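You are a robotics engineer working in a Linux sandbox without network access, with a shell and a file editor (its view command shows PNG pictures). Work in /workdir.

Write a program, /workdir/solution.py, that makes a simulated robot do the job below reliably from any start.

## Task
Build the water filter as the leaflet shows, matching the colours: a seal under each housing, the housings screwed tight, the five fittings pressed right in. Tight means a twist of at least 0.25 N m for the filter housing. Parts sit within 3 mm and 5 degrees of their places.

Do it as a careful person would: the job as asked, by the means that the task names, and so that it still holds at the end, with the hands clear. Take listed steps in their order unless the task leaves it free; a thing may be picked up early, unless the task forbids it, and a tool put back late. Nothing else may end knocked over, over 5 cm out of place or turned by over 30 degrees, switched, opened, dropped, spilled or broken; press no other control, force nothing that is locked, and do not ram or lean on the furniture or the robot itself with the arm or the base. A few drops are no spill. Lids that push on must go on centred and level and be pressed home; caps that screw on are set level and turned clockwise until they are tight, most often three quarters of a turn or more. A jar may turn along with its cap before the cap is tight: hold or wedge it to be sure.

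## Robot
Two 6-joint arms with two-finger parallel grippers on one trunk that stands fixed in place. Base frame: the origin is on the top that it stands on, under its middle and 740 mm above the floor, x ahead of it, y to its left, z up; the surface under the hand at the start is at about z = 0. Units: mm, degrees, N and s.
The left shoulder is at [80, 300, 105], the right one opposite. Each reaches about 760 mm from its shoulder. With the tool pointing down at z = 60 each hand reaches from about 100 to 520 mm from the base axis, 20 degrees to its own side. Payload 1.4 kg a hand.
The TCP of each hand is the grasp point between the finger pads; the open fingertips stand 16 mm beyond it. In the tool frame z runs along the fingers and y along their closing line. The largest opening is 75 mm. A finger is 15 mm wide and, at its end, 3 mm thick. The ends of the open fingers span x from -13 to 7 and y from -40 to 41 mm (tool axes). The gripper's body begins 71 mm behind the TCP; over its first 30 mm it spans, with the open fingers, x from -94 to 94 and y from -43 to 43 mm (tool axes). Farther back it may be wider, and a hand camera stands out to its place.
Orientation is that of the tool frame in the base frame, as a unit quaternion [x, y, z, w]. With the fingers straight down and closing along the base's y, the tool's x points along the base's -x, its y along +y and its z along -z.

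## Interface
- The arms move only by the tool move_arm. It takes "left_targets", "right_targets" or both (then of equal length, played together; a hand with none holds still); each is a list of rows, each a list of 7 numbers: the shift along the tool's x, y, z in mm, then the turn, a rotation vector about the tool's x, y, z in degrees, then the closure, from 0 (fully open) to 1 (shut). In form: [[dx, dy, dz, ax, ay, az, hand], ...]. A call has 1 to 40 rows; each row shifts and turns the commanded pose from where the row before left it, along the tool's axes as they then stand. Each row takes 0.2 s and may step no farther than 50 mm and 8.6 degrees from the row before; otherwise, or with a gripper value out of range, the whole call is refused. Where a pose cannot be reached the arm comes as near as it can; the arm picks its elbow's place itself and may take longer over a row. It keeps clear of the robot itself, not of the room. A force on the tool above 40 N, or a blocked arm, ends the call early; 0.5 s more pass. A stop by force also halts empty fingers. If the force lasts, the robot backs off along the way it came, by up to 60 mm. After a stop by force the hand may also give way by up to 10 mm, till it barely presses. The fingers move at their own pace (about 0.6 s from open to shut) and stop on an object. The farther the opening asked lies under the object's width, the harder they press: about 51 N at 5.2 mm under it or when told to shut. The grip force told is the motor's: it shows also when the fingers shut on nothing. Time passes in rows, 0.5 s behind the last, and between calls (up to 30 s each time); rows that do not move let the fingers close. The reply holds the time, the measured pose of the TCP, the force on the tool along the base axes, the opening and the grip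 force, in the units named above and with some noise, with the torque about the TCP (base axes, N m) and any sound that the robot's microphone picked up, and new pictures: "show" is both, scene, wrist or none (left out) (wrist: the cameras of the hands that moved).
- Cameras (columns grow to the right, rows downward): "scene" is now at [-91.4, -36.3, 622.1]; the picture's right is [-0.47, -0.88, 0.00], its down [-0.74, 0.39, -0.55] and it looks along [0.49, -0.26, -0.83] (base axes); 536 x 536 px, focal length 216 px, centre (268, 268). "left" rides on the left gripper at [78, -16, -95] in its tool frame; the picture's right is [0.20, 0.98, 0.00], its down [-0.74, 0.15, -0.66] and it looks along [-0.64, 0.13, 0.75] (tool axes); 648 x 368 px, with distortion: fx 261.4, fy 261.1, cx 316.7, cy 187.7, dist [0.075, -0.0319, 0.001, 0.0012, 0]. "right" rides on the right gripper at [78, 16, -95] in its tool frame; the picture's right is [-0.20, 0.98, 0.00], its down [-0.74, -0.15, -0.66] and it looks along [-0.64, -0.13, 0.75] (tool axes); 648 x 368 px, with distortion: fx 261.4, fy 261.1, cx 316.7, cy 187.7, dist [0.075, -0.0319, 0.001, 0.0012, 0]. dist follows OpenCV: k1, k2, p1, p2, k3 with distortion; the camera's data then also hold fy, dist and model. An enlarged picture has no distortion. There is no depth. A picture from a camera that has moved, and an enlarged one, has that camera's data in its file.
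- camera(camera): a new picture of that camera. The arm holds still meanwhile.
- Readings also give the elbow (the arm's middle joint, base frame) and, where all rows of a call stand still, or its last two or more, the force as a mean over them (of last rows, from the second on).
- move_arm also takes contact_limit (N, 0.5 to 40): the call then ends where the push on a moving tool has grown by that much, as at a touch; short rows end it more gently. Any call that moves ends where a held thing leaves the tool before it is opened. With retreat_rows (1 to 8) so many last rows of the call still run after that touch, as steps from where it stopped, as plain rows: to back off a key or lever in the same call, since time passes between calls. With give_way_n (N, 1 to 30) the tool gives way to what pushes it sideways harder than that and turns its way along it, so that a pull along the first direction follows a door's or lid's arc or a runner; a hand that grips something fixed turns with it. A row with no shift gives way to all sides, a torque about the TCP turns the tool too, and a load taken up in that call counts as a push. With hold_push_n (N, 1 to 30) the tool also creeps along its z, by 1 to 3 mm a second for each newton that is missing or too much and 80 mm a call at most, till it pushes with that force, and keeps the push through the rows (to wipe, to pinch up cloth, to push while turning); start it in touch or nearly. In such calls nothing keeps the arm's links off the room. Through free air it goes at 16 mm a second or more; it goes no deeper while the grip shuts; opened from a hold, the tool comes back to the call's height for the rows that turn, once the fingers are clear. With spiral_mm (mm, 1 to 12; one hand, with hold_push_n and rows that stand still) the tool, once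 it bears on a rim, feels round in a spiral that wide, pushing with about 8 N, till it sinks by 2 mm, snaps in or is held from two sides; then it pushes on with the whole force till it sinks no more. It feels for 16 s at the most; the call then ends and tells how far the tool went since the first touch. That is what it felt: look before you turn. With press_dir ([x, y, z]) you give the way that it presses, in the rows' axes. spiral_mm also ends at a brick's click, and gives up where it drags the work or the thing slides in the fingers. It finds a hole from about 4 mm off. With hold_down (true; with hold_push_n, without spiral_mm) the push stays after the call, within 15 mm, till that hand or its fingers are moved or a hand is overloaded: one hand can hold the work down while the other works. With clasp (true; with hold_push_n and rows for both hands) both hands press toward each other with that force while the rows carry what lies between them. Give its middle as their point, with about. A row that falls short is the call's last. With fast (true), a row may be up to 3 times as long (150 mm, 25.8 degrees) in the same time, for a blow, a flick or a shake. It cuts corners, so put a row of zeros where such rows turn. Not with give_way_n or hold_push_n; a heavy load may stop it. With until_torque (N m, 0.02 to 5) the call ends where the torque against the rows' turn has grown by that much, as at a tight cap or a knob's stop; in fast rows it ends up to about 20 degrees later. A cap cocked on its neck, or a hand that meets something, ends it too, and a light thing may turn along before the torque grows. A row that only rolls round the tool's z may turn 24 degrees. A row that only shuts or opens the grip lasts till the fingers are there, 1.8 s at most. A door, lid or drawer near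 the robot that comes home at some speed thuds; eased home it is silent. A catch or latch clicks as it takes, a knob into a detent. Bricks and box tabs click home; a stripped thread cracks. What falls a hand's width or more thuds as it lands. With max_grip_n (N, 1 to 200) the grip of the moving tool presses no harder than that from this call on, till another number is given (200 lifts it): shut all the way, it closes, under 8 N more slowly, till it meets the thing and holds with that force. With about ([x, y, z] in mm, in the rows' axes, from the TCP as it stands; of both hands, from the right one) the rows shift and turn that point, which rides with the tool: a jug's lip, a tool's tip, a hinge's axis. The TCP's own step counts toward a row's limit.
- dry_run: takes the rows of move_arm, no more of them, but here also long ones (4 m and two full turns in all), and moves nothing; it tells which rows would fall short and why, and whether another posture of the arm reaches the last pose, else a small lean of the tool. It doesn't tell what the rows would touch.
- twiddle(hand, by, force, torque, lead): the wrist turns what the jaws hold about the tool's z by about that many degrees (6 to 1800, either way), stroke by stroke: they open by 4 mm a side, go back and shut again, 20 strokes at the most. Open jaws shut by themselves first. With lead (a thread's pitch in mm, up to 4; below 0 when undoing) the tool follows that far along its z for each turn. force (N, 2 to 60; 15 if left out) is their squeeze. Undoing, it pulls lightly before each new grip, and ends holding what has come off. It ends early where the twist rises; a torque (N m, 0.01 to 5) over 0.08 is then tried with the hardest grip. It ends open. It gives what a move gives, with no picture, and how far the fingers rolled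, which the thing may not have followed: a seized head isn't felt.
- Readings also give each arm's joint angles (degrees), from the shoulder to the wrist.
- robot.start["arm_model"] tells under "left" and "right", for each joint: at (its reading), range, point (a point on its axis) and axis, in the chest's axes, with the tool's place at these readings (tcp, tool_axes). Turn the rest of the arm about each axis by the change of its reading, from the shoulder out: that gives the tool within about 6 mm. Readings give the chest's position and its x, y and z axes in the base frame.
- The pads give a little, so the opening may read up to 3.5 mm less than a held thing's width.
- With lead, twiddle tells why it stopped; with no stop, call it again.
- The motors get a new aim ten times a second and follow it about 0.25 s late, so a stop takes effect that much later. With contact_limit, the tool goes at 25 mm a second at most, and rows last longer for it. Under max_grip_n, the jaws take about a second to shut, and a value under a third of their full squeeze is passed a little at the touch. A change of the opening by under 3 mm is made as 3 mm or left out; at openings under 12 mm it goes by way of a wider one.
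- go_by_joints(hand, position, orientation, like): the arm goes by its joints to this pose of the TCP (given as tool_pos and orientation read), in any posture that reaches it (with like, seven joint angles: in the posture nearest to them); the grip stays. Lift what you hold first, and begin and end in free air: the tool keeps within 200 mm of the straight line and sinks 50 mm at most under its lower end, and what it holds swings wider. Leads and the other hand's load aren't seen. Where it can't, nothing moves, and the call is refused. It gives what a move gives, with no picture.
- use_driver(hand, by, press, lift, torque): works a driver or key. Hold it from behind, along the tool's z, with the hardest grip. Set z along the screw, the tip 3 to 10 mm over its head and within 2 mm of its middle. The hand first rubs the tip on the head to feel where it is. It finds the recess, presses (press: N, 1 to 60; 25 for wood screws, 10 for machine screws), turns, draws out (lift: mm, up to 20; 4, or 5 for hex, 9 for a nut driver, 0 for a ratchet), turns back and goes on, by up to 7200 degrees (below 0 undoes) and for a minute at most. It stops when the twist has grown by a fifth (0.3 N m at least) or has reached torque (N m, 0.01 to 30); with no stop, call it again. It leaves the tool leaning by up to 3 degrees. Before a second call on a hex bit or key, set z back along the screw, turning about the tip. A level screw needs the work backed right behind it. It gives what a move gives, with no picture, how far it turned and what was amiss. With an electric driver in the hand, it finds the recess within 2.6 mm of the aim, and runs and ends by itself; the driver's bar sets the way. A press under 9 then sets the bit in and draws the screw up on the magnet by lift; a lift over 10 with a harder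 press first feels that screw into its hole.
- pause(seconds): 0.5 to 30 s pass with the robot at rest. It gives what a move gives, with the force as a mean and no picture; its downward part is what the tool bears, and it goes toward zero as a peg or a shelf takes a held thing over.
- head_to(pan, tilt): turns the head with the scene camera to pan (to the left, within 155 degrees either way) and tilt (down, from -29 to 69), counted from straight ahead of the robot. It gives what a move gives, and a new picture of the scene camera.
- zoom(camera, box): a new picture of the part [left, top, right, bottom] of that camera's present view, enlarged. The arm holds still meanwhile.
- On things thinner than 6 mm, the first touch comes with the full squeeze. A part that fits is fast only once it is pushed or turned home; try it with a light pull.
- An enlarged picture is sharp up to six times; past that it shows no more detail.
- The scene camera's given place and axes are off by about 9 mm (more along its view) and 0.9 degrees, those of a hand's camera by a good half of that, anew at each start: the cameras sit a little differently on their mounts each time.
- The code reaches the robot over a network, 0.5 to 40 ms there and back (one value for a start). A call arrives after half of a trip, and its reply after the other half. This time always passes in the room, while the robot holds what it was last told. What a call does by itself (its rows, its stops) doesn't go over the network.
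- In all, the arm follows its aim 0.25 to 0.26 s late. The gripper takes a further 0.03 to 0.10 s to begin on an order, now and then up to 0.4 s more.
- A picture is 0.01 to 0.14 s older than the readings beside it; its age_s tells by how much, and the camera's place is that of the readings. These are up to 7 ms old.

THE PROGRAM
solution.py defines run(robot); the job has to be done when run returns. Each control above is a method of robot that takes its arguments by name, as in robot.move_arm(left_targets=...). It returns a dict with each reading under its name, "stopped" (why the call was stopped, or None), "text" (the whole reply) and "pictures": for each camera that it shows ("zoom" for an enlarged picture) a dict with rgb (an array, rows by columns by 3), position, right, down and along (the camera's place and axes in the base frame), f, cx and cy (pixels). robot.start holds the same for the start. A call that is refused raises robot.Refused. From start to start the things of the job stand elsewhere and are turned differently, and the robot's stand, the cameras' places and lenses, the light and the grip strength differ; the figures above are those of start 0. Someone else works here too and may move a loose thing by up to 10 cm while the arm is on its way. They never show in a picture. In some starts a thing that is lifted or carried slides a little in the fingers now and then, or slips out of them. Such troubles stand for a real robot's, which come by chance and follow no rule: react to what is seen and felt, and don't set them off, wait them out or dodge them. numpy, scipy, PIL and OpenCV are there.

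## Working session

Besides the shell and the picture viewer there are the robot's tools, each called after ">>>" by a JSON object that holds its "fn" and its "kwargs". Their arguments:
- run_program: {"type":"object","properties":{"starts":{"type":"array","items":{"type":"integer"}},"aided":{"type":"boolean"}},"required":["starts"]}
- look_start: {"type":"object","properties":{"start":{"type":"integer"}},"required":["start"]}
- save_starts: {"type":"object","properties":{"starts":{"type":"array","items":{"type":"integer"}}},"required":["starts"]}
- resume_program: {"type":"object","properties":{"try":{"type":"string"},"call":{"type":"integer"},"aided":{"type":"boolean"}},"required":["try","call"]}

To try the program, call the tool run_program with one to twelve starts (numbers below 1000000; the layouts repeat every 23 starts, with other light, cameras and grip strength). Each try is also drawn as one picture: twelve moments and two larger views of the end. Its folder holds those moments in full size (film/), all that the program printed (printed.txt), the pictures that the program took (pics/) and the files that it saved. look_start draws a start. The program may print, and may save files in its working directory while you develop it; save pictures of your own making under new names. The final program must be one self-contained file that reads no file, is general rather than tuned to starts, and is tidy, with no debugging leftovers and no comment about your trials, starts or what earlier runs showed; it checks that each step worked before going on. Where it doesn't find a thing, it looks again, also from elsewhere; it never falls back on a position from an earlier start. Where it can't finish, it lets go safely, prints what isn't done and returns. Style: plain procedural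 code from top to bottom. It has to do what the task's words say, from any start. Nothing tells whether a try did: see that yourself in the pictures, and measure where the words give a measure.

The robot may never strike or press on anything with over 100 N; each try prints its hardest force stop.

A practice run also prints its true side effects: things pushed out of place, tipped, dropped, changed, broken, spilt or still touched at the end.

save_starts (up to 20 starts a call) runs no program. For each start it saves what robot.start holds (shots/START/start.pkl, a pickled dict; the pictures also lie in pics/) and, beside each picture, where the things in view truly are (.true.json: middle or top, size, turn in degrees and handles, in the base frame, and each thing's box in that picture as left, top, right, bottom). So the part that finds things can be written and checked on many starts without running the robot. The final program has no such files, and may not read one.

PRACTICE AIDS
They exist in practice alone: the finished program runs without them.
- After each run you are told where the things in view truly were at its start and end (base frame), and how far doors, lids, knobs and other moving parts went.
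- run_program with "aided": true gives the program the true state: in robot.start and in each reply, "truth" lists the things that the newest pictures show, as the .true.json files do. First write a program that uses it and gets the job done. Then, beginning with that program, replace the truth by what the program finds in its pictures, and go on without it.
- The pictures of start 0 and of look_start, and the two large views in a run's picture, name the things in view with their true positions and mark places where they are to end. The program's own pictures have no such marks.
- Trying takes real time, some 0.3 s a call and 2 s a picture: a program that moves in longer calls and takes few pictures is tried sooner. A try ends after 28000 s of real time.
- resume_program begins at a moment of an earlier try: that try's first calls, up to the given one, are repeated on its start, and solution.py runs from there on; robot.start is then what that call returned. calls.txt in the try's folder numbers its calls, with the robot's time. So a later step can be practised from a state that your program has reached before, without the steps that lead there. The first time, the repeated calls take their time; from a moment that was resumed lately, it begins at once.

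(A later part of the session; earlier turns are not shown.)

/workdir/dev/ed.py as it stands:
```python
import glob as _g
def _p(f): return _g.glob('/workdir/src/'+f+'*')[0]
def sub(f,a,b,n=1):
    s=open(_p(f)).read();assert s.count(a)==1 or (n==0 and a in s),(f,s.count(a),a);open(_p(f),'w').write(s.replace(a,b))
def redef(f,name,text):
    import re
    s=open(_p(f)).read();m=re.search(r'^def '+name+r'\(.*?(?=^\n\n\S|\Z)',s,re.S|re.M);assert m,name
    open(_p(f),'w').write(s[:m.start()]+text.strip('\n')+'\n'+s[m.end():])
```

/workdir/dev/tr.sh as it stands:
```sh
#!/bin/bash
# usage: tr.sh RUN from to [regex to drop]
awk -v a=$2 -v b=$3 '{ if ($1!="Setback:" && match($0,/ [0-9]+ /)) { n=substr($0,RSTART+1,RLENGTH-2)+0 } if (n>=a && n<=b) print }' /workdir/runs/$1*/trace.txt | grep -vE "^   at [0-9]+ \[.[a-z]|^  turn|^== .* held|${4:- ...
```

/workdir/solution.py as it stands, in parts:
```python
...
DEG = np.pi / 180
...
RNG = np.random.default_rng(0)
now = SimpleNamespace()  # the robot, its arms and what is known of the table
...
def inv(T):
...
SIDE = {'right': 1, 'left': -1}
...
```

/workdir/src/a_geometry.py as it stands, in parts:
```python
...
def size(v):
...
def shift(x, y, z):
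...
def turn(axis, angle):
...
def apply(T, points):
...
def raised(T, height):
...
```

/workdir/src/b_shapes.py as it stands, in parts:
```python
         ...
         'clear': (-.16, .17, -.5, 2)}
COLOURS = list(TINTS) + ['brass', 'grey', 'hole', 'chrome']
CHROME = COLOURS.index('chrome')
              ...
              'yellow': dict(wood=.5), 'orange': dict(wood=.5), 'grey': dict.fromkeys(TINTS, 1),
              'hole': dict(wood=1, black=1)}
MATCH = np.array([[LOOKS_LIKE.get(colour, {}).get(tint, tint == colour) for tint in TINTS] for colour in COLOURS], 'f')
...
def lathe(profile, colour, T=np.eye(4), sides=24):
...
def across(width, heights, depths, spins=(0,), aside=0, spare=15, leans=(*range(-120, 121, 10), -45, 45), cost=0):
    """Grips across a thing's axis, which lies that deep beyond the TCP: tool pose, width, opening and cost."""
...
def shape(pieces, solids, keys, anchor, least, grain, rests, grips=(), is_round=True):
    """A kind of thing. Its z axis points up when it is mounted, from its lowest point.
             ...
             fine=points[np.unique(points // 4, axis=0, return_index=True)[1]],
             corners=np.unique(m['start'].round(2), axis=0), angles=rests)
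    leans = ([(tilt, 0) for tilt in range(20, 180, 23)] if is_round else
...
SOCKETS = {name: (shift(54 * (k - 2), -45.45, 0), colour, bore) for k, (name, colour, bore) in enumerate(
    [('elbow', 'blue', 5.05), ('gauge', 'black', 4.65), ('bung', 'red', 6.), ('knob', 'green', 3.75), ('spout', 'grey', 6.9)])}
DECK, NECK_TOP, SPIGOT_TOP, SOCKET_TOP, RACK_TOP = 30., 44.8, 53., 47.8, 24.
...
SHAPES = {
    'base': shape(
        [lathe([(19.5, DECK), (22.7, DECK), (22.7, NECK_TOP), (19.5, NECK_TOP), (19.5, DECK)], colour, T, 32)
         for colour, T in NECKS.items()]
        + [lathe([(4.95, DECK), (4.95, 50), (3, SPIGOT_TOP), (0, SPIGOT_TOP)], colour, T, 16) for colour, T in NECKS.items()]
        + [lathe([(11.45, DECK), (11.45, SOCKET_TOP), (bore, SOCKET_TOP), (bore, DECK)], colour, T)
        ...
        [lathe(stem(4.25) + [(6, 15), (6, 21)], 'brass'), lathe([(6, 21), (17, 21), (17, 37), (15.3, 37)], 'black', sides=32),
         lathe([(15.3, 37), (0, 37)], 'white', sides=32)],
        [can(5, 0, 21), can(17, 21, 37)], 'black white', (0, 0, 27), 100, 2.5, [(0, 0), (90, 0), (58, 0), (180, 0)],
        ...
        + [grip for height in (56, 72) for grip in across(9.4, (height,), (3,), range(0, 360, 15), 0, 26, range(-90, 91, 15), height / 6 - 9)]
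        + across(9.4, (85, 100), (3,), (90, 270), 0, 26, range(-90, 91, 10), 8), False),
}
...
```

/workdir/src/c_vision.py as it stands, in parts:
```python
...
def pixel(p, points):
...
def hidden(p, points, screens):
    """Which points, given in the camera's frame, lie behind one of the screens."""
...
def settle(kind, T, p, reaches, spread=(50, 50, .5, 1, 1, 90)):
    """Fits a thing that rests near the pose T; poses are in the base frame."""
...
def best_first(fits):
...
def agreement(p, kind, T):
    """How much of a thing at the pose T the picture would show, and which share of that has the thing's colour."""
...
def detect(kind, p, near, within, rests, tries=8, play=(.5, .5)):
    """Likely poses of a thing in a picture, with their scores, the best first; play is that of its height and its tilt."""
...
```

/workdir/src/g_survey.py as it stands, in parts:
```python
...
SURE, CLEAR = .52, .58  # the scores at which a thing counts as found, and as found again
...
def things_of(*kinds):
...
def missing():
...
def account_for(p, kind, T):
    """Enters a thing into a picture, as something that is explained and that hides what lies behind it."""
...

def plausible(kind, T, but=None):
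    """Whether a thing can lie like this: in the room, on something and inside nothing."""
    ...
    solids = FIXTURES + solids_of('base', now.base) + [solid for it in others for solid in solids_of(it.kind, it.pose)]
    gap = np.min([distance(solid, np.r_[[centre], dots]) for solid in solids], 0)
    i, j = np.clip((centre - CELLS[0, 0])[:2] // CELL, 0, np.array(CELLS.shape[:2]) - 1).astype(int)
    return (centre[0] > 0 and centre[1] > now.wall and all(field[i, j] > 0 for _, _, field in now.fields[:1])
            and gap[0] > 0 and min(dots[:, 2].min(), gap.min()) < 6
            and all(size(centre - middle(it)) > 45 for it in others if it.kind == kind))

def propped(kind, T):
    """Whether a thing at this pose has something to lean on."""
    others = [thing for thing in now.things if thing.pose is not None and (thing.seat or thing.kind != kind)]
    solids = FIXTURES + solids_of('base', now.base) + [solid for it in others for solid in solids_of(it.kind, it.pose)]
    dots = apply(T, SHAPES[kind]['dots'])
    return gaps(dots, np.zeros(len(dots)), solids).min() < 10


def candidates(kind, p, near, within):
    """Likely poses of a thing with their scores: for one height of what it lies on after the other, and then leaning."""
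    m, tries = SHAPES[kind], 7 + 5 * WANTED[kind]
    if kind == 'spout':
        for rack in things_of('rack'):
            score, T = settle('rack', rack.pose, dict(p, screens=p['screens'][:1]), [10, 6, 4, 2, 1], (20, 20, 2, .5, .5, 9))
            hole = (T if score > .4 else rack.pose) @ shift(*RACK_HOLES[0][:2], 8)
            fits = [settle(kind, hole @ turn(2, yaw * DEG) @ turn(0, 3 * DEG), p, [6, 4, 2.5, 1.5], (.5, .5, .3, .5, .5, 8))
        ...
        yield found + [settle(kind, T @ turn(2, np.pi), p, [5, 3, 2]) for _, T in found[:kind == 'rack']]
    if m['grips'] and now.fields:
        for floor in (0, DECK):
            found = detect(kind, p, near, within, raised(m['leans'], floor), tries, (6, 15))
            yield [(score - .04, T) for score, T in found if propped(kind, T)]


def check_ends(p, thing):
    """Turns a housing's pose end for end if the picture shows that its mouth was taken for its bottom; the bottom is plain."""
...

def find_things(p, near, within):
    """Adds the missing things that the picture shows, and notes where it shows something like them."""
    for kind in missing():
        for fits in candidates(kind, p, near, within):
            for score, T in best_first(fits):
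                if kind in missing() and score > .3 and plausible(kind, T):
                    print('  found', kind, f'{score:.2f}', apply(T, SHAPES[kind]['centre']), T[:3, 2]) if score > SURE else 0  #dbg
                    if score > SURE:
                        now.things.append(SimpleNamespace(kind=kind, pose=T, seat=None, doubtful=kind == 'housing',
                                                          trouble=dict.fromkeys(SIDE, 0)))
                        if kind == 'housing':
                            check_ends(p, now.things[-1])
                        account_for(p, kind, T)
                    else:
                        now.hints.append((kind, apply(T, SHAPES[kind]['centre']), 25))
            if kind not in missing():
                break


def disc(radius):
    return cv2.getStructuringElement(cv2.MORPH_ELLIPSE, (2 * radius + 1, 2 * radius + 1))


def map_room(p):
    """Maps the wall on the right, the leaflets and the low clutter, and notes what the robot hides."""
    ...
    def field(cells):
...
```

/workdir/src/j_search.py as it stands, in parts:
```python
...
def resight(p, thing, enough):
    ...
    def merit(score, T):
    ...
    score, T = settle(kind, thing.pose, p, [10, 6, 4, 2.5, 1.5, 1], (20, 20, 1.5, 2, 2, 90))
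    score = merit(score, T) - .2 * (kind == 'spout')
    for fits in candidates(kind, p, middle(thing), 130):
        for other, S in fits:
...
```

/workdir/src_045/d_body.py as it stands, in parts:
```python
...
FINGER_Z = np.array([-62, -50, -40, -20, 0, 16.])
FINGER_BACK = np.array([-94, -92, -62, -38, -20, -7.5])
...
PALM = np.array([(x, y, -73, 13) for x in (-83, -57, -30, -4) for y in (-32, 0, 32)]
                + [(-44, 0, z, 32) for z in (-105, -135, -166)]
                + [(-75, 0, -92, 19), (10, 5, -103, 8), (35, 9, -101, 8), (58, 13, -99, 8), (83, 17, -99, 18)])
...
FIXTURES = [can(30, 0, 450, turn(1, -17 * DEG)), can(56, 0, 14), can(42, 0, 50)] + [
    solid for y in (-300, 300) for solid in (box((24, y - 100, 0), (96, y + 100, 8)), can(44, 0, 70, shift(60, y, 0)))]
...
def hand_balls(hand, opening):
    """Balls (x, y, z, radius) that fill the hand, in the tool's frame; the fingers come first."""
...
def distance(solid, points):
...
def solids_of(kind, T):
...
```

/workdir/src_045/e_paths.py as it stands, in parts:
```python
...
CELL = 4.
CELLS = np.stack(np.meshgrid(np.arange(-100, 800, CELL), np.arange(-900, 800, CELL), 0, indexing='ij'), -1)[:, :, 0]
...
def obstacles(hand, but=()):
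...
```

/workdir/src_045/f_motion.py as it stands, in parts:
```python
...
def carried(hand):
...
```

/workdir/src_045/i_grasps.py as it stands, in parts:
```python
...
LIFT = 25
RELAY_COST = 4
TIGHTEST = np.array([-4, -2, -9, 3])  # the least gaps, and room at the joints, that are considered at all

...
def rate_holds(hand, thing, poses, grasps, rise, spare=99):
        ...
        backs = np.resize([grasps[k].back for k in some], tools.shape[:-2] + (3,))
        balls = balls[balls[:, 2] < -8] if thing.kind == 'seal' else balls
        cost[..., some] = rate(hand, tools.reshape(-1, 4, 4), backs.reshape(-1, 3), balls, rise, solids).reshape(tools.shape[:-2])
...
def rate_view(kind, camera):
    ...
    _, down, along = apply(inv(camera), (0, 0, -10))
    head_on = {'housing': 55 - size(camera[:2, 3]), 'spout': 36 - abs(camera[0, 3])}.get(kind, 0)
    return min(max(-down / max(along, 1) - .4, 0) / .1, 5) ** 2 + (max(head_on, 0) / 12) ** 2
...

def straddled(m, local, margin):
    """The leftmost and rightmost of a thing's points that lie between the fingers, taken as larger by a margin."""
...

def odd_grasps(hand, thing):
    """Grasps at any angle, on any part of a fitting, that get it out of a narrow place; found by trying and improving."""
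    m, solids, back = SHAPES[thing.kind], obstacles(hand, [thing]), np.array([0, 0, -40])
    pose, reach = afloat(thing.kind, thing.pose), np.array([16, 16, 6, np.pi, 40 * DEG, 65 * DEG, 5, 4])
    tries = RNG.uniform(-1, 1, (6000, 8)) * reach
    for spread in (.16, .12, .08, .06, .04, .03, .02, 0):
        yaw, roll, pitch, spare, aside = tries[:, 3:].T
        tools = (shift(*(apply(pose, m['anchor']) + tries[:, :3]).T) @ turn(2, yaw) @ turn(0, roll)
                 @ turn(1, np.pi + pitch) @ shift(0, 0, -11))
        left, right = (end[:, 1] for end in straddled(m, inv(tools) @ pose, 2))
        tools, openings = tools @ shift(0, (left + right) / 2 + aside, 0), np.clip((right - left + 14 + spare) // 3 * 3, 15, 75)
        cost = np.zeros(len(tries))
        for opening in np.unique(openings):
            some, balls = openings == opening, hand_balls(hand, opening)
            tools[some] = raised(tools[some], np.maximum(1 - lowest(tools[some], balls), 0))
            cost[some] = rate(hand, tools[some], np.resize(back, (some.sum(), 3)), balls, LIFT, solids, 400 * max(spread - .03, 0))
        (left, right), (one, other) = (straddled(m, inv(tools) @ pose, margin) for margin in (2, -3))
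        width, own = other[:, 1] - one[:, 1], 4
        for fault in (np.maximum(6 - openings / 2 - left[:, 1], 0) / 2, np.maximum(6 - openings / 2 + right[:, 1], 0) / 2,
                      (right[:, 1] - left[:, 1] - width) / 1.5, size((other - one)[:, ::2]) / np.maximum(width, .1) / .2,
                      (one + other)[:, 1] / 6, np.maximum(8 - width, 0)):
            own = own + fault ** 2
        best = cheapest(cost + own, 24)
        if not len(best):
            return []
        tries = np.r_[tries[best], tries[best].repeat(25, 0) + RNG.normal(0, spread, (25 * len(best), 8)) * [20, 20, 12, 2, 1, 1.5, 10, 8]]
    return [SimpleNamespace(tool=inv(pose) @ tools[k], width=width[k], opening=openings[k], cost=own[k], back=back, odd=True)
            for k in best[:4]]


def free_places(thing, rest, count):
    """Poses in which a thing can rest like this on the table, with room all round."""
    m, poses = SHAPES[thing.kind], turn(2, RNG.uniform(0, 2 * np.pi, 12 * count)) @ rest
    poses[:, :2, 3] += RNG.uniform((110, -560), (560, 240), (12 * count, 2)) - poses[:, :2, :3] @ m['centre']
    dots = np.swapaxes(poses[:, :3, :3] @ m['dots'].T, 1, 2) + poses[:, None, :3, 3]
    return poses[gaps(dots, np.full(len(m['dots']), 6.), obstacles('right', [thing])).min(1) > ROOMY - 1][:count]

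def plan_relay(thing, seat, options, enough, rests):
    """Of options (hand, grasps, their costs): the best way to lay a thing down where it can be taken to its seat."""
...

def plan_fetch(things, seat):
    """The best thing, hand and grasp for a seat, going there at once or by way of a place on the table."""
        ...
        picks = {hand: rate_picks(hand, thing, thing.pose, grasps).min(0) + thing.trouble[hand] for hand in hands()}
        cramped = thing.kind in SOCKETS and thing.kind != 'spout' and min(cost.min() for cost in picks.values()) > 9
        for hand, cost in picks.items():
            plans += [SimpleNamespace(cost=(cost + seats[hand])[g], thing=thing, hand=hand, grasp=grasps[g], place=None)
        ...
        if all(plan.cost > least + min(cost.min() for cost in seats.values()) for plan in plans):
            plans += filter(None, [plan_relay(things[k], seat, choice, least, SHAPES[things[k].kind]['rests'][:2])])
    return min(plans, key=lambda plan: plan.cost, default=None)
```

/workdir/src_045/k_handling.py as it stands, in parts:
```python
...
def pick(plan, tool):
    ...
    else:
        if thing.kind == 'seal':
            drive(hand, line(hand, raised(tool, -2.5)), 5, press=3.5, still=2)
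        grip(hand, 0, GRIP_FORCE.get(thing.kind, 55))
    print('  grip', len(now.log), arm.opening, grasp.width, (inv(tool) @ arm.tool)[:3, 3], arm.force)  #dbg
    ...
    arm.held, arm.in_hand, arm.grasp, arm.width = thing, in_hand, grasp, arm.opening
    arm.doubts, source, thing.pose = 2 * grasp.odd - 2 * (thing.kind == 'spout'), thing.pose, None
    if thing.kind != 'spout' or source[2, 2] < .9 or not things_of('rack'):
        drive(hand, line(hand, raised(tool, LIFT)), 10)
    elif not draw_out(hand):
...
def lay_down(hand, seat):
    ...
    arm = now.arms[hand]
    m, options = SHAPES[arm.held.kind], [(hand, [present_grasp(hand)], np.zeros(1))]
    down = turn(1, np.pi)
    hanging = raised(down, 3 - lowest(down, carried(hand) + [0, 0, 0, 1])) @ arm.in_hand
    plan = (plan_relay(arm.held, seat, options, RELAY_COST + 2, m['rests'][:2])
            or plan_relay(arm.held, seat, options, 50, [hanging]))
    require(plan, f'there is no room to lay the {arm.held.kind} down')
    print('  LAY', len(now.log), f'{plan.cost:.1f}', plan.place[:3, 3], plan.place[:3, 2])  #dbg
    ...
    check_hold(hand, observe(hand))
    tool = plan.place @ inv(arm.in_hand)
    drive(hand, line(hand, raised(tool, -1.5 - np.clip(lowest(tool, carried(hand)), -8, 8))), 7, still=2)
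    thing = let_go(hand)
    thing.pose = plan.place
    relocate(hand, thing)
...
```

View /tmp/b.png

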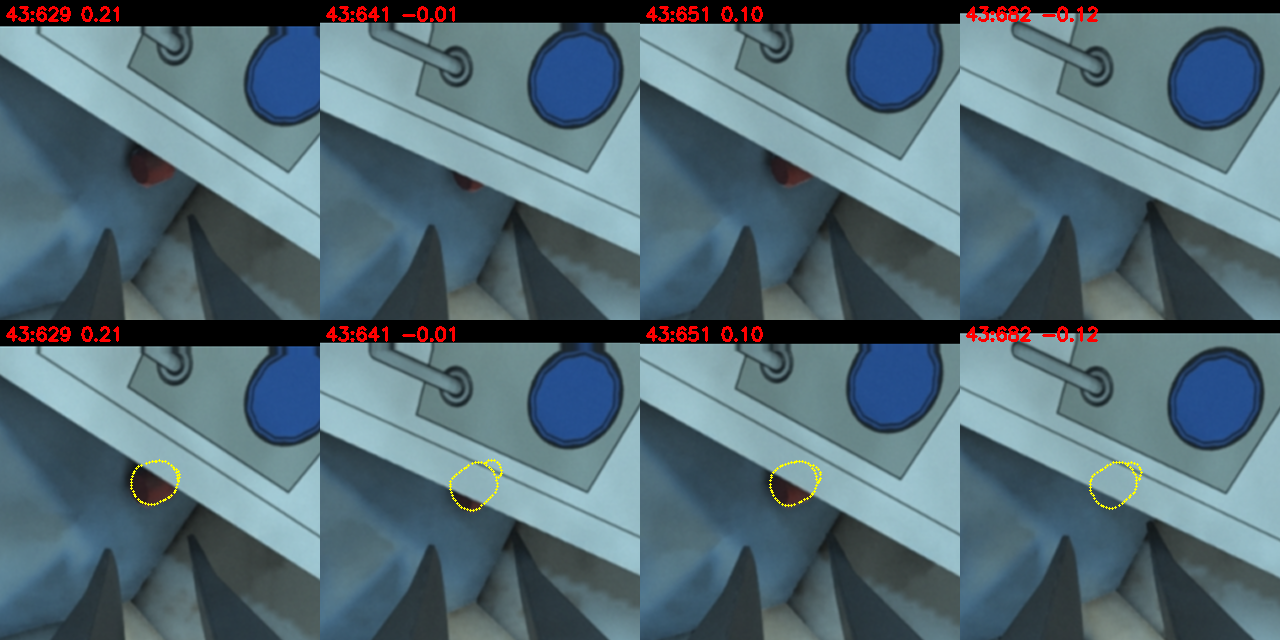

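```bash
cd /workdir; cat > /tmp/e1.py <<'EOF'
exec(open('/workdir/dev/ed.py').read())
# --- shapes
sub('b', ", angles=rests)", ")")
sub('b', """        + across(9.4, (85, 100), (3,), (90, 270), 0, 26, range(-90, 91, 10), 8), False),""",
"""        + across(9.4, (56, 72, 88), (11.5,), (0, 180), 0, 20, (*range(-90, -49, 10), *range(50, 91, 10)), 3)
        + across(9.4, (85, 100), (3,), (90, 270), 0, 26, range(-90, 91, 10), 8), False),""")
sub('b', """'hole': dict(wood=1, black=1)}""", """'hole': dict(wood=1, black=1), 'dial': dict(white=1, table=.6, clear=.6)}""")
sub('b', """['brass', 'grey', 'hole', 'chrome']""", """['brass', 'grey', 'hole', 'dial', 'chrome']""")
sub('b', """lathe([(15.3, 37), (0, 37)], 'white', sides=32)]""", """lathe([(15.3, 37), (0, 37)], 'dial', sides=32)]""")
# --- survey
redef('g', 'propped', '''
def propped(kind, T):
    """Whether a thing at this pose has something to lean on, and is not sunk in it."""
    others = [thing for thing in now.things if thing.pose is not None and (thing.seat or thing.kind != kind)]
    solids = FIXTURES + solids_of('base', now.base) + [solid for it in others for solid in solids_of(it.kind, it.pose)]
    points = apply(T, SHAPES[kind]['fine'])
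    return gaps(points, np.zeros(len(points)), solids).min() < 10 and min(distance(solid, points).min() for solid in solids) > -5


def grounded(kind, T, p, floor):
    """Fits a leaning thing again, from where along the line of sight it would touch the floor."""
    ray = apply(T, SHAPES[kind]['centre']) - p['pose'][:3, 3]
    T = shift(*ray * (floor - apply(T, SHAPES[kind]['corners'])[:, 2].min()) / min(ray[2], -20)) @ T
    return settle(kind, T, p, [4, 2.5, 1.5, 1], (50, 50, 2, 10, 10, 90))
''')
sub('g', """    if m['grips'] and now.fields:
        for floor in (0, DECK):
            found = detect(kind, p, near, within, raised(m['leans'], floor), tries, (6, 15))
            yield [(score - .04, T) for score, T in found if propped(kind, T)]
""", """    for floor in (0, DECK) if m['grips'] and now.seats else ():
        found = detect(kind, p, near, within, raised(m['leans'], floor), tries, (6, 15))
        found = [grounded(kind, T, p, floor) for score, T in found[:8] if score > .25]
        yield [(score - .04, T) for score, T in found if propped(kind, T)]
""")
sub('g', """def plausible(kind, T, but=None):""", '''def cell_at(point):
    return tuple(np.clip((point - CELLS[0, 0])[:2] // CELL, 0, np.array(CELLS.shape[:2]) - 1).astype(int))


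def plausible(kind, T, but=None):''')
sub('g', """    i, j = np.clip((centre - CELLS[0, 0])[:2] // CELL, 0, np.array(CELLS.shape[:2]) - 1).astype(int)
    return (centre[0] > 0 and centre[1] > now.wall and all(field[i, j] > 0 for _, _, field in now.fields[:1])""",
"""    return (centre[0] > 0 and centre[1] > now.wall and all(field[cell_at(centre)] > 0 for _, _, field in now.fields[:1])""")
redef('g', 'find_things', '''
def find_things(p, near, within):
    """Adds the missing things that the picture shows, and notes where it shows something like them.

    The longer a lost thing is sought, the less is asked of a sighting; more is asked where there was clutter from the start.
    """
    for kind in missing():
        for fits in candidates(kind, p, near, within):
            for score, T in best_first(fits):
                if kind in missing() and score > .3 and plausible(kind, T):
                    centre = apply(T, SHAPES[kind]['centre'])
                    cluttered = bool(now.seats) and now.fields[1][2][cell_at(centre)] < 9
                    if score > SURE + .2 * cluttered - .04 * min(len(now.failures), 4) * (kind != 'spout'):
                        print('  found', len(now.log), kind, f'{score:.2f}', centre, T[:3, 2])  #dbg
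                        now.things.append(SimpleNamespace(kind=kind, pose=T, seat=None, doubtful=kind == 'housing',
                                                          trouble=dict.fromkeys(SIDE, 0)))
                        if kind == 'housing':
                            check_ends(p, now.things[-1])
                        account_for(p, kind, T)
                    else:
                        now.hints.append((kind, centre, 25))
            if kind not in missing():
                break
''')
# --- search
sub('j', """    score = merit(score, T) - .2 * (kind == 'spout')
""", """    if abs(SHAPES[kind]['rests'][:, 2, 2] - T[2, 2]).min() > .03:
        score, T = settle(kind, T, p, [4, 2.5, 1.5, 1], (20, 20, 2, 8, 8, 90))
    score = merit(score, T) - .2 * (kind == 'spout')
""")
EOF
python /tmp/e1.py; grep -n "'white'" src/*.py | cut -c1-160; python dev/reseen.py 045_start37:seal:150,170,200 045_start41:knob:900,950 2>&1 | tail; dev/tr.sh 045_start37 100 260 'review|travel|drift' | grep -E 'seen|found|Setback' | head -30
```

```text
src/b_shapes.py:6:TINTS = {'table': (0, 0, -.62, .6), 'white': (.17, -.15, -.3, 2), 'black': (.1, -.05, -4, -.7),
src/g_survey.py:9:DECK_FACES = block((-135, -68, 0), (135, 68, DECK - 1), 'white')[0]
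src/g_survey.py:41:    p['known'] |= p['shadow'] * np.isin(p['label'], (COLOURS.index('black'), COLOURS.index('white')))
src/g_survey.py:156:    white = cv2.morphologyEx(seen_at((p['label'] == COLOURS.index('white')) > explained, 0), cv2.MORPH_OPEN, disc(1))
37 149 0.0s  | | | | | 
37 170 0.4s  | | | | | 
37 200 0.0s  | | | | | 
41 901 1.8s  | 0.37[ 237 -457  15]0.00 0.33[ 234 -452  12]0.50 | | 0.38[ 237 -456  14]0.18 0.34[ 225 -447  15]0.67 | 
41 949 2.0s  | 0.37[ 231 -452  12]0.50 0.36[ 233 -452  12]0.50 | | 0.44[ 231 -441  22]-0.83 0.43[ 231 -441  22]-0.74 | 
Setback: the seal has slipped out
Setback: no seal is to be found
Setback: no seal is to be found
Setback: no seal is to be found
 found seal 0.69 [ 377.4 -204.1 18.4] [ 0. -0. 1.]
 seen 225 seal 0.20 0.40 [ 373.4 -204.5 18.3] [-4. -0.4 -0.1] [0. 0. 1.]
 seen 227 seal 0.09 0.19 [ 378.3 -203.5 18.5] [0.9 0.6 0.1] [ 0. -0. 1.]
```

```bash
cd /workdir; dev/tr.sh 045_start37 200 600 'review|travel|drift' | grep -E 'seen|found' | cut -c1-100| head -24; python dev/reseen.py 045_start37:seal:222,225,227 043_start30:seal:137,147,157,170 2>&1 | tail
```

```text
Setback: no seal is to be found
 found seal 0.69 [ 377.4 -204.1 18.4] [ 0. -0. 1.]
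 seen 225 seal 0.20 0.40 [ 373.4 -204.5 18.3] [-4. -0.4 -0.1] [0. 0. 1.]
 seen 227 seal 0.09 0.19 [ 378.3 -203.5 18.5] [0.9 0.6 0.1] [ 0. -0. 1.]
Setback: no seal is to be found
Setback: no seal is to be found
Setback: no seal is to be found
Setback: no seal is to be found
Setback: no seal is to be found
Setback: no seal is to be found
37 222 2.3s  | 0.63[ 377 -197  18]1.00 | 0.00[ 404 -201  2]1.00 | 0.50[ 356 -203  32]1.00 | 0.66[ 379 -202  22]0.64 0.66[ 373 -203  24]0.61 | 0.36[ 336 -227  50]0.75 0.30[ 352 -197  40]0.96
37 225 6.2s  | | | 0.15[ 368 -211  34]1.00 | 0.51[ 375 -205  23]0.63 | 0.27[ 375 -217  54]0.46 0.21[ 372 -224  46]0.84
37 227 2.2s  | | | | 0.70[ 371 -206  28]0.04 0.70[ 371 -207  28]-0.04 | 0.42[ 363 -191  57]0.38 0.39[ 361 -215  58]0.08
30 137 6.6s  | 0.33[464 10 19]1.00 | | | 0.67[465 10 16]0.95 0.62[465 15 19]0.52 | 0.24[360 -23 49]0.76
30 147 8.7s  | 0.35[464  8 18]1.00 | | | | 0.51[373 -28 49]0.77 0.50[372 -29 49]0.78
30 157 8.1s  | 0.38[461  4 19]1.00 | 0.00[389 309  2]1.00 | | | 
30 170 5.3s  | 0.36[456  7 19]1.00 | | | | 
```

View /tmp/a.png

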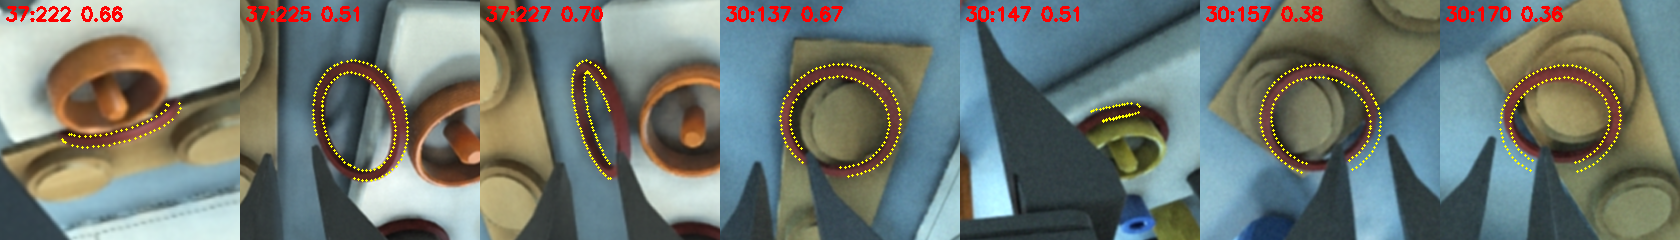

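```bash
cd /workdir; cat > /tmp/e2.py <<'EOF'
exec(open('/workdir/dev/ed.py').read())
redef('g', 'propped', '''
def propped(kind, T):
    """Whether a thing at this pose has something to lean on, and is not sunk in the base."""
    others = [thing for thing in now.things if thing.pose is not None and (thing.seat or thing.kind != kind)]
    base, points = solids_of('base', now.base), apply(T, SHAPES[kind]['fine'])
    solids = FIXTURES + base + [solid for it in others for solid in solids_of(it.kind, it.pose)]
    return gaps(points, np.zeros(len(points)), solids).min() < 10 and min(distance(solid, points).min() for solid in base) > -5
''')
redef('g', 'grounded', '''
def coverage(p, kind, T):
    """Which share a thing at this pose covers of the patches of its colour that it touches."""
    inside = np.zeros_like(p['label'])
    for uv in pixel(p, apply(inv(p['pose']) @ T, SHAPES[kind]['faces'])):
        cv2.fillConvexPoly(inside, np.round(uv).astype(np.int32), 1)
    _, groups = cv2.connectedComponents(np.uint8((p['label'] == SHAPES[kind]['keys'][0]) > p['known']))
    touched = np.isin(groups, groups[inside > 0]) & (groups > 0)
    return cv2.dilate(inside, disc(2))[touched].sum() / max(touched.sum(), 1)


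def grounded(kind, T, p, floor):
    """Fits a leaning thing again, from where along the line of sight it would touch the floor; a glimpse counts for less."""
    ray = apply(T, SHAPES[kind]['centre']) - p['pose'][:3, 3]
    T = shift(*ray * (floor - apply(T, SHAPES[kind]['corners'])[:, 2].min()) / min(ray[2], -20)) @ T
    score, T = settle(kind, T, p, [4, 2.5, 1.5, 1], (50, 50, 3, 10, 10, 90))
    return score * min(agreement(p, kind, T)[0] / .5, 1) * (coverage(p, kind, T) if kind == 'seal' else 1), T
''')
EOF
python /tmp/e2.py; python dev/reseen.py 045_start37:seal:222,225,227 043_start30:seal:137,147,157,170 2>&1 | tail
```

```text
37 222 1.9s  | 0.63[ 377 -197  18]1.00 | 0.00[ 404 -201  2]1.00 | 0.50[ 356 -203  32]1.00 | 0.66[ 380 -202  22]0.65 0.63[ 373 -203  24]0.61 | 0.28[ 352 -197  40]0.95 0.25[ 352 -200  42]0.93
37 225 4.7s  | | | 0.15[ 368 -211  34]1.00 | 0.50[ 375 -205  23]0.63 | 0.21[ 375 -217  54]0.46 0.13[ 375 -224  47]0.72
37 227 1.6s  | | | | 0.70[ 371 -206  28]0.04 0.69[ 371 -206  28]-0.04 | 0.40[ 361 -215  58]0.09 0.39[ 361 -215  58]-0.09
30 137 5.5s  | 0.33[464 10 19]1.00 | | | 0.72[465 10 17]0.94 0.71[465 10 17]0.95 | 0.19[360 -23 49]0.76
30 147 6.6s  | 0.35[464  8 18]1.00 | | | 0.46[469  4 21]0.37 0.44[469  4 21]0.38 | 0.25[373 -29 49]0.76 0.21[369 -28 49]0.81
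30 157 6.2s  | 0.38[461  4 19]1.00 | 0.00[389 309  2]1.00 | | 0.68[465  1 17]0.56 0.68[465  1 17]0.59 | 
30 170 3.9s  | 0.36[456  7 19]1.00 | | | 0.47[460 18 23]0.31 0.03[455 -1 28]0.19 | 
```

View /tmp/a.png

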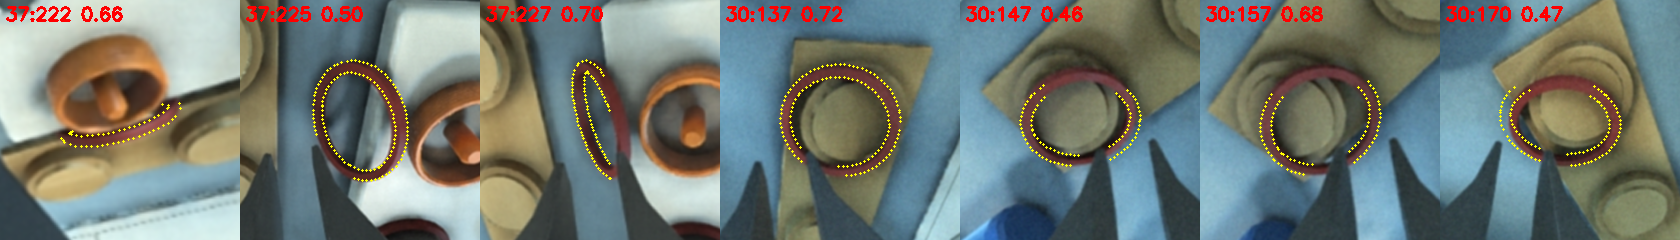

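```bash
cd /workdir; cat > /tmp/e2.py <<'EOF'
exec(open('/workdir/dev/ed.py').read())
sub('g', """    inside = np.zeros_like(p['label'])
    for uv in pixel(p, apply(inv(p['pose']) @ T, SHAPES[kind]['faces'])):
""", """    inside, faces = np.zeros_like(p['label']), apply(inv(p['pose']) @ T, SHAPES[kind]['faces'])
    for uv in pixel(p, faces[~hidden(p, faces.mean(1), p['screens'])]):
""")
sub('g', "for score, T in found[:8] if score > .25]", "for score, T in found if score > .25]")
EOF
python /tmp/e2.py; python dev/reseen.py 045_start37:seal:222,225,227 043_start30:seal:137,147,157,170 2>&1 | tail
```

```text
37 222 2.1s  | 0.63[ 377 -197  18]1.00 | 0.00[ 404 -201  2]1.00 | 0.50[ 356 -203  32]1.00 | 0.66[ 380 -202  22]0.65 0.63[ 373 -203  24]0.61 | 0.28[ 352 -197  40]0.95 0.25[ 352 -200  42]0.93
37 225 4.8s  | | | 0.15[ 368 -211  34]1.00 | 0.47[ 375 -205  23]0.63 | 0.21[ 375 -217  54]0.46 0.13[ 375 -224  47]0.72
37 227 1.9s  | | | | 0.58[ 374 -205  25]0.59 0.51[ 371 -206  28]0.04 | 0.38[ 361 -215  58]-0.09 0.38[ 361 -215  58]0.09
30 137 5.6s  | 0.33[464 10 19]1.00 | | | 0.69[465 10 17]0.94 0.68[465 10 17]0.95 | 0.19[360 -23 49]0.76
30 147 6.4s  | 0.35[464  8 18]1.00 | | | 0.31[469  4 21]0.37 0.31[469  4 21]0.38 | 0.20[373 -29 49]0.76 0.17[369 -28 49]0.81
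30 157 6.2s  | 0.38[461  4 19]1.00 | 0.00[389 309  2]1.00 | | 0.46[465  1 17]0.59 0.46[465  1 17]0.56 | 0.25[ 363 -111  50]0.83 0.24[369 -35 49]0.77
30 170 4.0s  | 0.36[456  7 19]1.00 | | | 0.34[460 18 23]0.31 0.03[455 -1 28]0.19 | 
```

View /tmp/a.png

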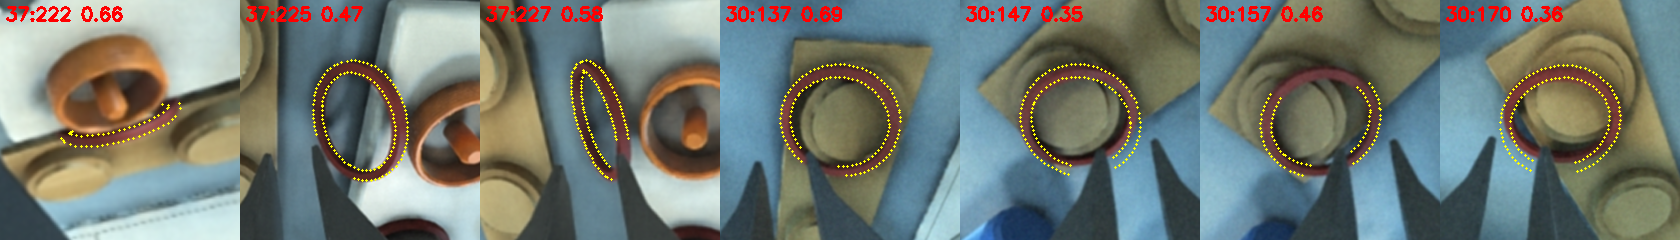

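```bash
cd /workdir; cat > /tmp/e2.py <<'EOF'
exec(open('/workdir/dev/ed.py').read())
sub('g', "distance(solid, np.r_[[centre], dots]) for", "distance(solid, dots) for")
sub('g', "and gap[0] > 0 and min(", "and np.median(gap) > 0 and min(")
EOF
python /tmp/e2.py; python dev/reseen.py  043_start30:seal:137,147,157,170 2>&1 | tail; dev/tr.sh 043_start31 60 400 'review|travel|drift|held|off' | grep -E 'seen|found|Setback|search' | cut -c1-100| head -24
```

```text
30 137 5.4s  | 0.33[464 10 19]1.00 | | | 0.69[465 10 17]0.94 0.68[465 10 17]0.95 | 0.19[360 -23 49]0.76
30 147 6.7s  | 0.35[464  8 18]1.00 | | | 0.55[465  8 16]0.95 0.54[465  8 16]0.95 | 0.20[373 -29 49]0.76 0.17[369 -28 49]0.81
30 157 6.1s  | 0.38[461  4 19]1.00 | 0.00[389 309  2]1.00 | | 0.60[461  5 14]0.96 0.60[461  5 14]0.96 | 0.25[ 363 -111  50]0.83 0.24[369 -35 49]0.77
30 170 4.0s  | 0.36[456  7 19]1.00 | | | 0.58[457  7 14]0.95 0.58[457  7 14]0.95 | 
 search 60 right ['gauge'] [ 247.6 -277.6 19. ] 55 of 323
 search 63 right ['gauge'] [ 413.2 -367.8 8.1] 66 of 323
 search 65 right ['gauge'] [ 89.5 -63.6 8.3] 43 of 267
 search 67 right ['gauge'] [ 394.5 -386.7 8. ] 35 of 311
 search 69 right ['gauge'] [388.6 82.6 8. ] 33 of 284
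 seen 75 seal 0.82 1.00 [ 415.9 -112.9 16.6] [ 0. -4.7 -1.8] [ 0. -0. 1.]
 seen 94 seal 0.86 0.97 [ 410.6 -199.5 17.4] [-3.1 -4.2 -1.1] [ 0. -0. 1.]
 seen 114 seal 0.87 0.97 [417.3 -23.2 16.4] [-0.8 -1.9 -2. ] [ 0. -0. 1.]
Setback: the seal has slipped out
 found gauge 0.60 [ 373. -414.2 18.4] [ 0. -0. 1.]
 search 134 right ['seal'] [ 379.4 -122.7 8.3] 125 of 464
 search 136 left ['seal'] [309.3 171.9 8. ] 62 of 357
 search 140 right ['seal'] [ 207. -338.7 8.3] 59 of 304
 search 143 left ['seal'] [323.8 178. 8. ] 63 of 461
 search 146 right ['seal'] [ 287.1 -190.5 8.3] 113 of 408
 search 149 right ['seal'] [ 377.5 -108.1 8.9] 57 of 311
 search 151 right ['seal'] [ 395.5 -385.4 8. ] 49 of 263
 search 153 left ['seal'] [ 114.1 -245.7 8. ] 29 of 221
 search 156 right ['seal'] [ 428.6 -126.1 8.3] 27 of 197
 search 159 left ['seal'] [435.7 227.5 8. ] 41 of 174
 search 162 left ['seal'] [494.2 218.5 8. ] 15 of 139
 search 164 left ['seal'] [282.1 77.5 8. ] 13 of 127
 search 166 left ['seal'] [ 206.8 -310. 13.8] 13 of 115
 search 168 right ['seal'] [ 511.6 -326.4 8. ] 13 of 105
```

View /tmp/a.png

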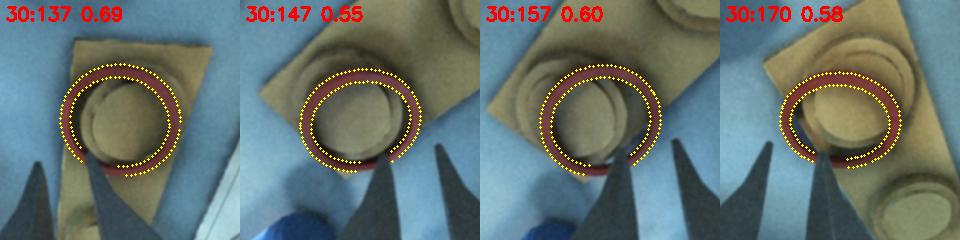

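```bash
cd /workdir; python dev/reseen.py  043_start31:seal:136,148,151,158 2>&1 | tail
cat > /tmp/e3.py <<'EOF'
exec(open('/workdir/dev/ed.py').read())
sub('i', "balls = balls[balls[:, 2] < -8] if thing.kind == 'seal' else balls", "balls = balls[balls[:, 2] < 8] if thing.kind == 'seal' and not grasps[some[0]].odd else balls")
sub('i', """    head_on = {'housing': 55 - size(camera[:2, 3]), 'spout': 36 - abs(camera[0, 3])}.get(kind, 0)""",
"""    head_on = {'housing': 55 - size(camera[:2, 3]), 'spout': (36 if camera[1, 3] > 0 else 50) - abs(camera[0, 3])}.get(kind, 0)""")
redef('i', 'straddled', '''
def straddled(kind, local, margin):
    """The leftmost and rightmost of a thing's points that lie between the fingers, taken as larger by a margin."""
    local = local.astype('f')
    points = SHAPES[kind]['fine'].astype('f') @ np.swapaxes(local[:, :3, :3], 1, 2) + local[:, None, :3, 3]
    x, y, z = np.moveaxis(points, -1, 0)
    inside = ((x < 7 + margin) & (x > np.interp(z, FINGER_Z, FINGER_BACK) - margin) & (z < 16 + margin)
              & (abs(y) < {'seal': 22, 'spout': 30}.get(kind, 60)))
    heights = [np.where(inside, side * y, -99) for side in (-1, 1)]
    weights = [np.exp((height - height.max(1, keepdims=True)) / .7) for height in heights]
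    return [np.einsum('ij,ijk->ik', weight, points) / weight.sum(1)[:, None] * inside.any(1)[:, None] for weight in weights]
''')
redef('i', 'odd_grasps', '''
def odd_grasps(hand, thing):
    """Grasps at any angle, on any part of a thing, that get it out of a narrow place; found by trying and improving."""
    kind, solids, pose = thing.kind, obstacles(hand, [thing]), afloat(thing.kind, thing.pose)
    points = apply(pose, SHAPES[kind]['fine'])
    count, back = min(6000, 1500000 // len(points)), np.array([0, 0, -40])
    tries = np.c_[RNG.choice(points, count) + RNG.normal(0, 3, (count, 3)),
                  RNG.uniform(-1, 1, (count, 5)) * [np.pi, 40 * DEG, 65 * DEG, 5, 4]]
    for spread in (.16, .12, .08, .06, .04, .03, .02, 0):
        yaw, roll, pitch, spare, aside = tries[:, 3:].T
        tools = shift(*tries[:, :3].T) @ turn(2, yaw) @ turn(0, roll) @ turn(1, np.pi + pitch) @ shift(0, 0, -11)
        left, right = (end[:, 1] for end in straddled(kind, inv(tools) @ pose, 2))
        tools, openings = tools @ shift(0, (left + right) / 2 + aside, 0), np.clip((right - left + 14 + spare) // 3 * 3, 15, 75)
        cost = np.zeros(len(tries))
        for opening in np.unique(openings):
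            some, balls = openings == opening, hand_balls(hand, opening)
            tools[some] = raised(tools[some], np.maximum(1 - lowest(tools[some], balls), 0))
            cost[some] = rate(hand, tools[some], np.resize(back, (some.sum(), 3)), balls, LIFT, solids, 400 * max(spread - .03, 0))
        local = inv(tools) @ pose
        (left, right), (one, other) = (straddled(kind, local, margin) for margin in (2, -3))
        width, own = other[:, 1] - one[:, 1], 4
        for fault in (np.maximum(6 - openings / 2 - left[:, 1], 0) / 2, np.maximum(6 - openings / 2 + right[:, 1], 0) / 2,
                      (right[:, 1] - left[:, 1] - width) / 1.5, size((other - one)[:, ::2]) / np.maximum(width, 10) / .2,
                      (one + other)[:, 1] / 6, 2 * np.maximum((4 if kind == 'seal' else 8) - width, 0),
                      np.maximum(8 - own_gap(kind, inv(local), PALM), 0) / 2, size(local[:, :3] @ (*SHAPES[kind]['centre'], 1)) / 40):
            own = own + fault ** 2
        ranked = cheapest(cost + own, len(cost))
        _, first = np.unique(np.round(local[ranked, 2, :3] * 1.5), axis=0, return_index=True)
        best = ranked[np.union1d(np.arange(len(ranked))[:12], np.sort(first)[:12])]
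        if not len(best):
            return []
        tries = np.r_[tries[best], tries[best].repeat(28, 0) + RNG.normal(0, spread, (28 * len(best), 8)) * [20, 20, 12, 2, 1, 1.5, 10, 8]]
    return [SimpleNamespace(tool=inv(local[k]), width=width[k], opening=openings[k], cost=own[k], back=back, odd=True)
            for k in ranked[np.sort(first)[:5]] if own[k] < 30]
''')
sub('i', '''def plan_relay(''', '''def hanging(kind, grasp):
    """The pose over the table from which a thing in this grasp best falls into a handy rest, after what that costs."""
    m, (roll, pitch) = SHAPES[kind], np.mgrid[-50:51:10, -50:51:10].reshape(2, -1) * DEG
    tools = turn(0, roll) @ turn(1, np.pi + pitch)
    poses = tools @ inv(grasp.tool)
    foot = (poses[:, 2, :3] @ m['corners'].T).min(1) + poses[:, 2, 3]
    drop = np.maximum(foot + 2 - lowest(tools, hand_balls('right', grasp.opening)), 0)
    askew = np.arccos(np.clip(spun(kind, m['rests'])[..., 2, :3] @ poses[:, 2, :3].T, -1, 1)).min(1)
    cost = ((askew / (25 * DEG)) ** 2 + 6 * (np.arange(len(askew)) > 1)[:, None]).min(0) + (drop / 10) ** 2 + 2 * (roll ** 2 + pitch ** 2)
    return cost.min(), raised(poses, drop - foot)[cost.argmin()]


def plan_relay(''')
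sub('i', """        cramped = thing.kind in SOCKETS and thing.kind != 'spout' and min(cost.min() for cost in picks.values()) > 9
""", """        cramped = min(cost.min() for cost in picks.values()) > 9 and not in_rack(thing)
""")
sub('i', """            plans += filter(None, [plan_relay(things[k], seat, choice, least, SHAPES[things[k].kind]['rests'][:2])])
""", """            plans += filter(None, [plan_relay(things[k], seat, choice, least, SHAPES[things[k].kind]['rests'][:2])])
            for hand, some, costs in choice:
                for grasp, cost in zip(some, costs):
                    more, place = hanging(things[k].kind, grasp)
                    plans += [SimpleNamespace(cost=cost + more + HANGING_COST, thing=things[k], hand=hand, grasp=grasp, place=place)] * int(cost < np.inf)
""")
sub('i', "RELAY_COST = 4\n", "RELAY_COST, HANGING_COST = 4, 30\n")
sub('i', '''def plan_fetch(''', '''def in_rack(thing):
    return thing.kind == 'spout' and thing.pose[2, 2] > .9 and bool(things_of('rack'))


def plan_fetch(''')
sub('k', """    arm.doubts, source, thing.pose = 2 * grasp.odd - 2 * (thing.kind == 'spout'), thing.pose, None
    if thing.kind != 'spout' or source[2, 2] < .9 or not things_of('rack'):
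""", """    arm.doubts = 2 if grasp.odd else -2 * (thing.kind == 'spout')
    racked, source, thing.pose = in_rack(thing), thing.pose, None
    if not racked:
""")
sub('k', """        if thing.kind == 'seal':
            drive(hand, line(hand, raised(tool, -2.5)), 5, press=3.5, still=2)
""", """        if thing.kind == 'seal' and not grasp.odd:
            drive(hand, line(hand, raised(tool, -2.5)), 5, press=3.5 * (thing.pose[2, 2] > .985), still=2)
""")
sub('k', """    m, options = SHAPES[arm.held.kind], [(hand, [present_grasp(hand)], np.zeros(1))]
    down = turn(1, np.pi)
    hanging = raised(down, 3 - lowest(down, carried(hand) + [0, 0, 0, 1])) @ arm.in_hand
    plan = (plan_relay(arm.held, seat, options, RELAY_COST + 2, m['rests'][:2])
            or plan_relay(arm.held, seat, options, 50, [hanging]))
""", """    kind, options = arm.held.kind, [(hand, [present_grasp(hand)], np.zeros(1))]
    plan = plan_relay(arm.held, seat, options, RELAY_COST + 2, SHAPES[kind]['rests'][:2])
    if not plan or plan.cost > 2 * HANGING_COST:
        plan = plan_relay(arm.held, seat, options, 50, [hanging(kind, present_grasp(hand))[1]]) or plan
""")
sub('k', "there is no room to lay the {arm.held.kind} down", "there is no room to lay the {kind} down")
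sub('k', """    tool = plan.place @ inv(arm.in_hand)
    drive(hand, line(hand, raised(tool, -1.5 - np.clip(lowest(tool, carried(hand)), -8, 8))), 7, still=2)
""", """    tool = plan.place @ inv(arm.in_hand)
    room = min(apply(plan.place, SHAPES[kind]['corners'])[:, 2].min() + 1.5, lowest(tool, hand_balls(hand, arm.grasp.opening)) - .5)
    drive(hand, line(hand, raised(tool, -room)), 7, still=2)
""")
EOF
python /tmp/e3.py; python dev/names.py
```

```text
31 136 1.4s  | | | | 0.36[ 296 -135  28]0.10 0.36[ 296 -135  28]-0.10 | 0.34[ 290 -144  58]-0.07 0.34[ 290 -144  58]0.07
31 149 1.4s  | | | | 0.75[ 298 -135  28]0.33 0.68[ 298 -136  29]-0.16 | 0.30[ 292 -142  59]-0.09 0.28[ 288 -157  58]-0.02
31 151 0.9s  | | | | 0.86[ 297 -134  28]0.32 0.28[ 297 -134  28]-0.13 | 0.16[ 282 -132  57]0.40
31 159 0.8s  | | | | 0.68[ 298 -139  28]0.35 0.68[ 298 -139  28]0.35 | 0.53[ 291 -154  54]0.34 0.44[ 291 -154  55]0.33
unused {'restore'}
```

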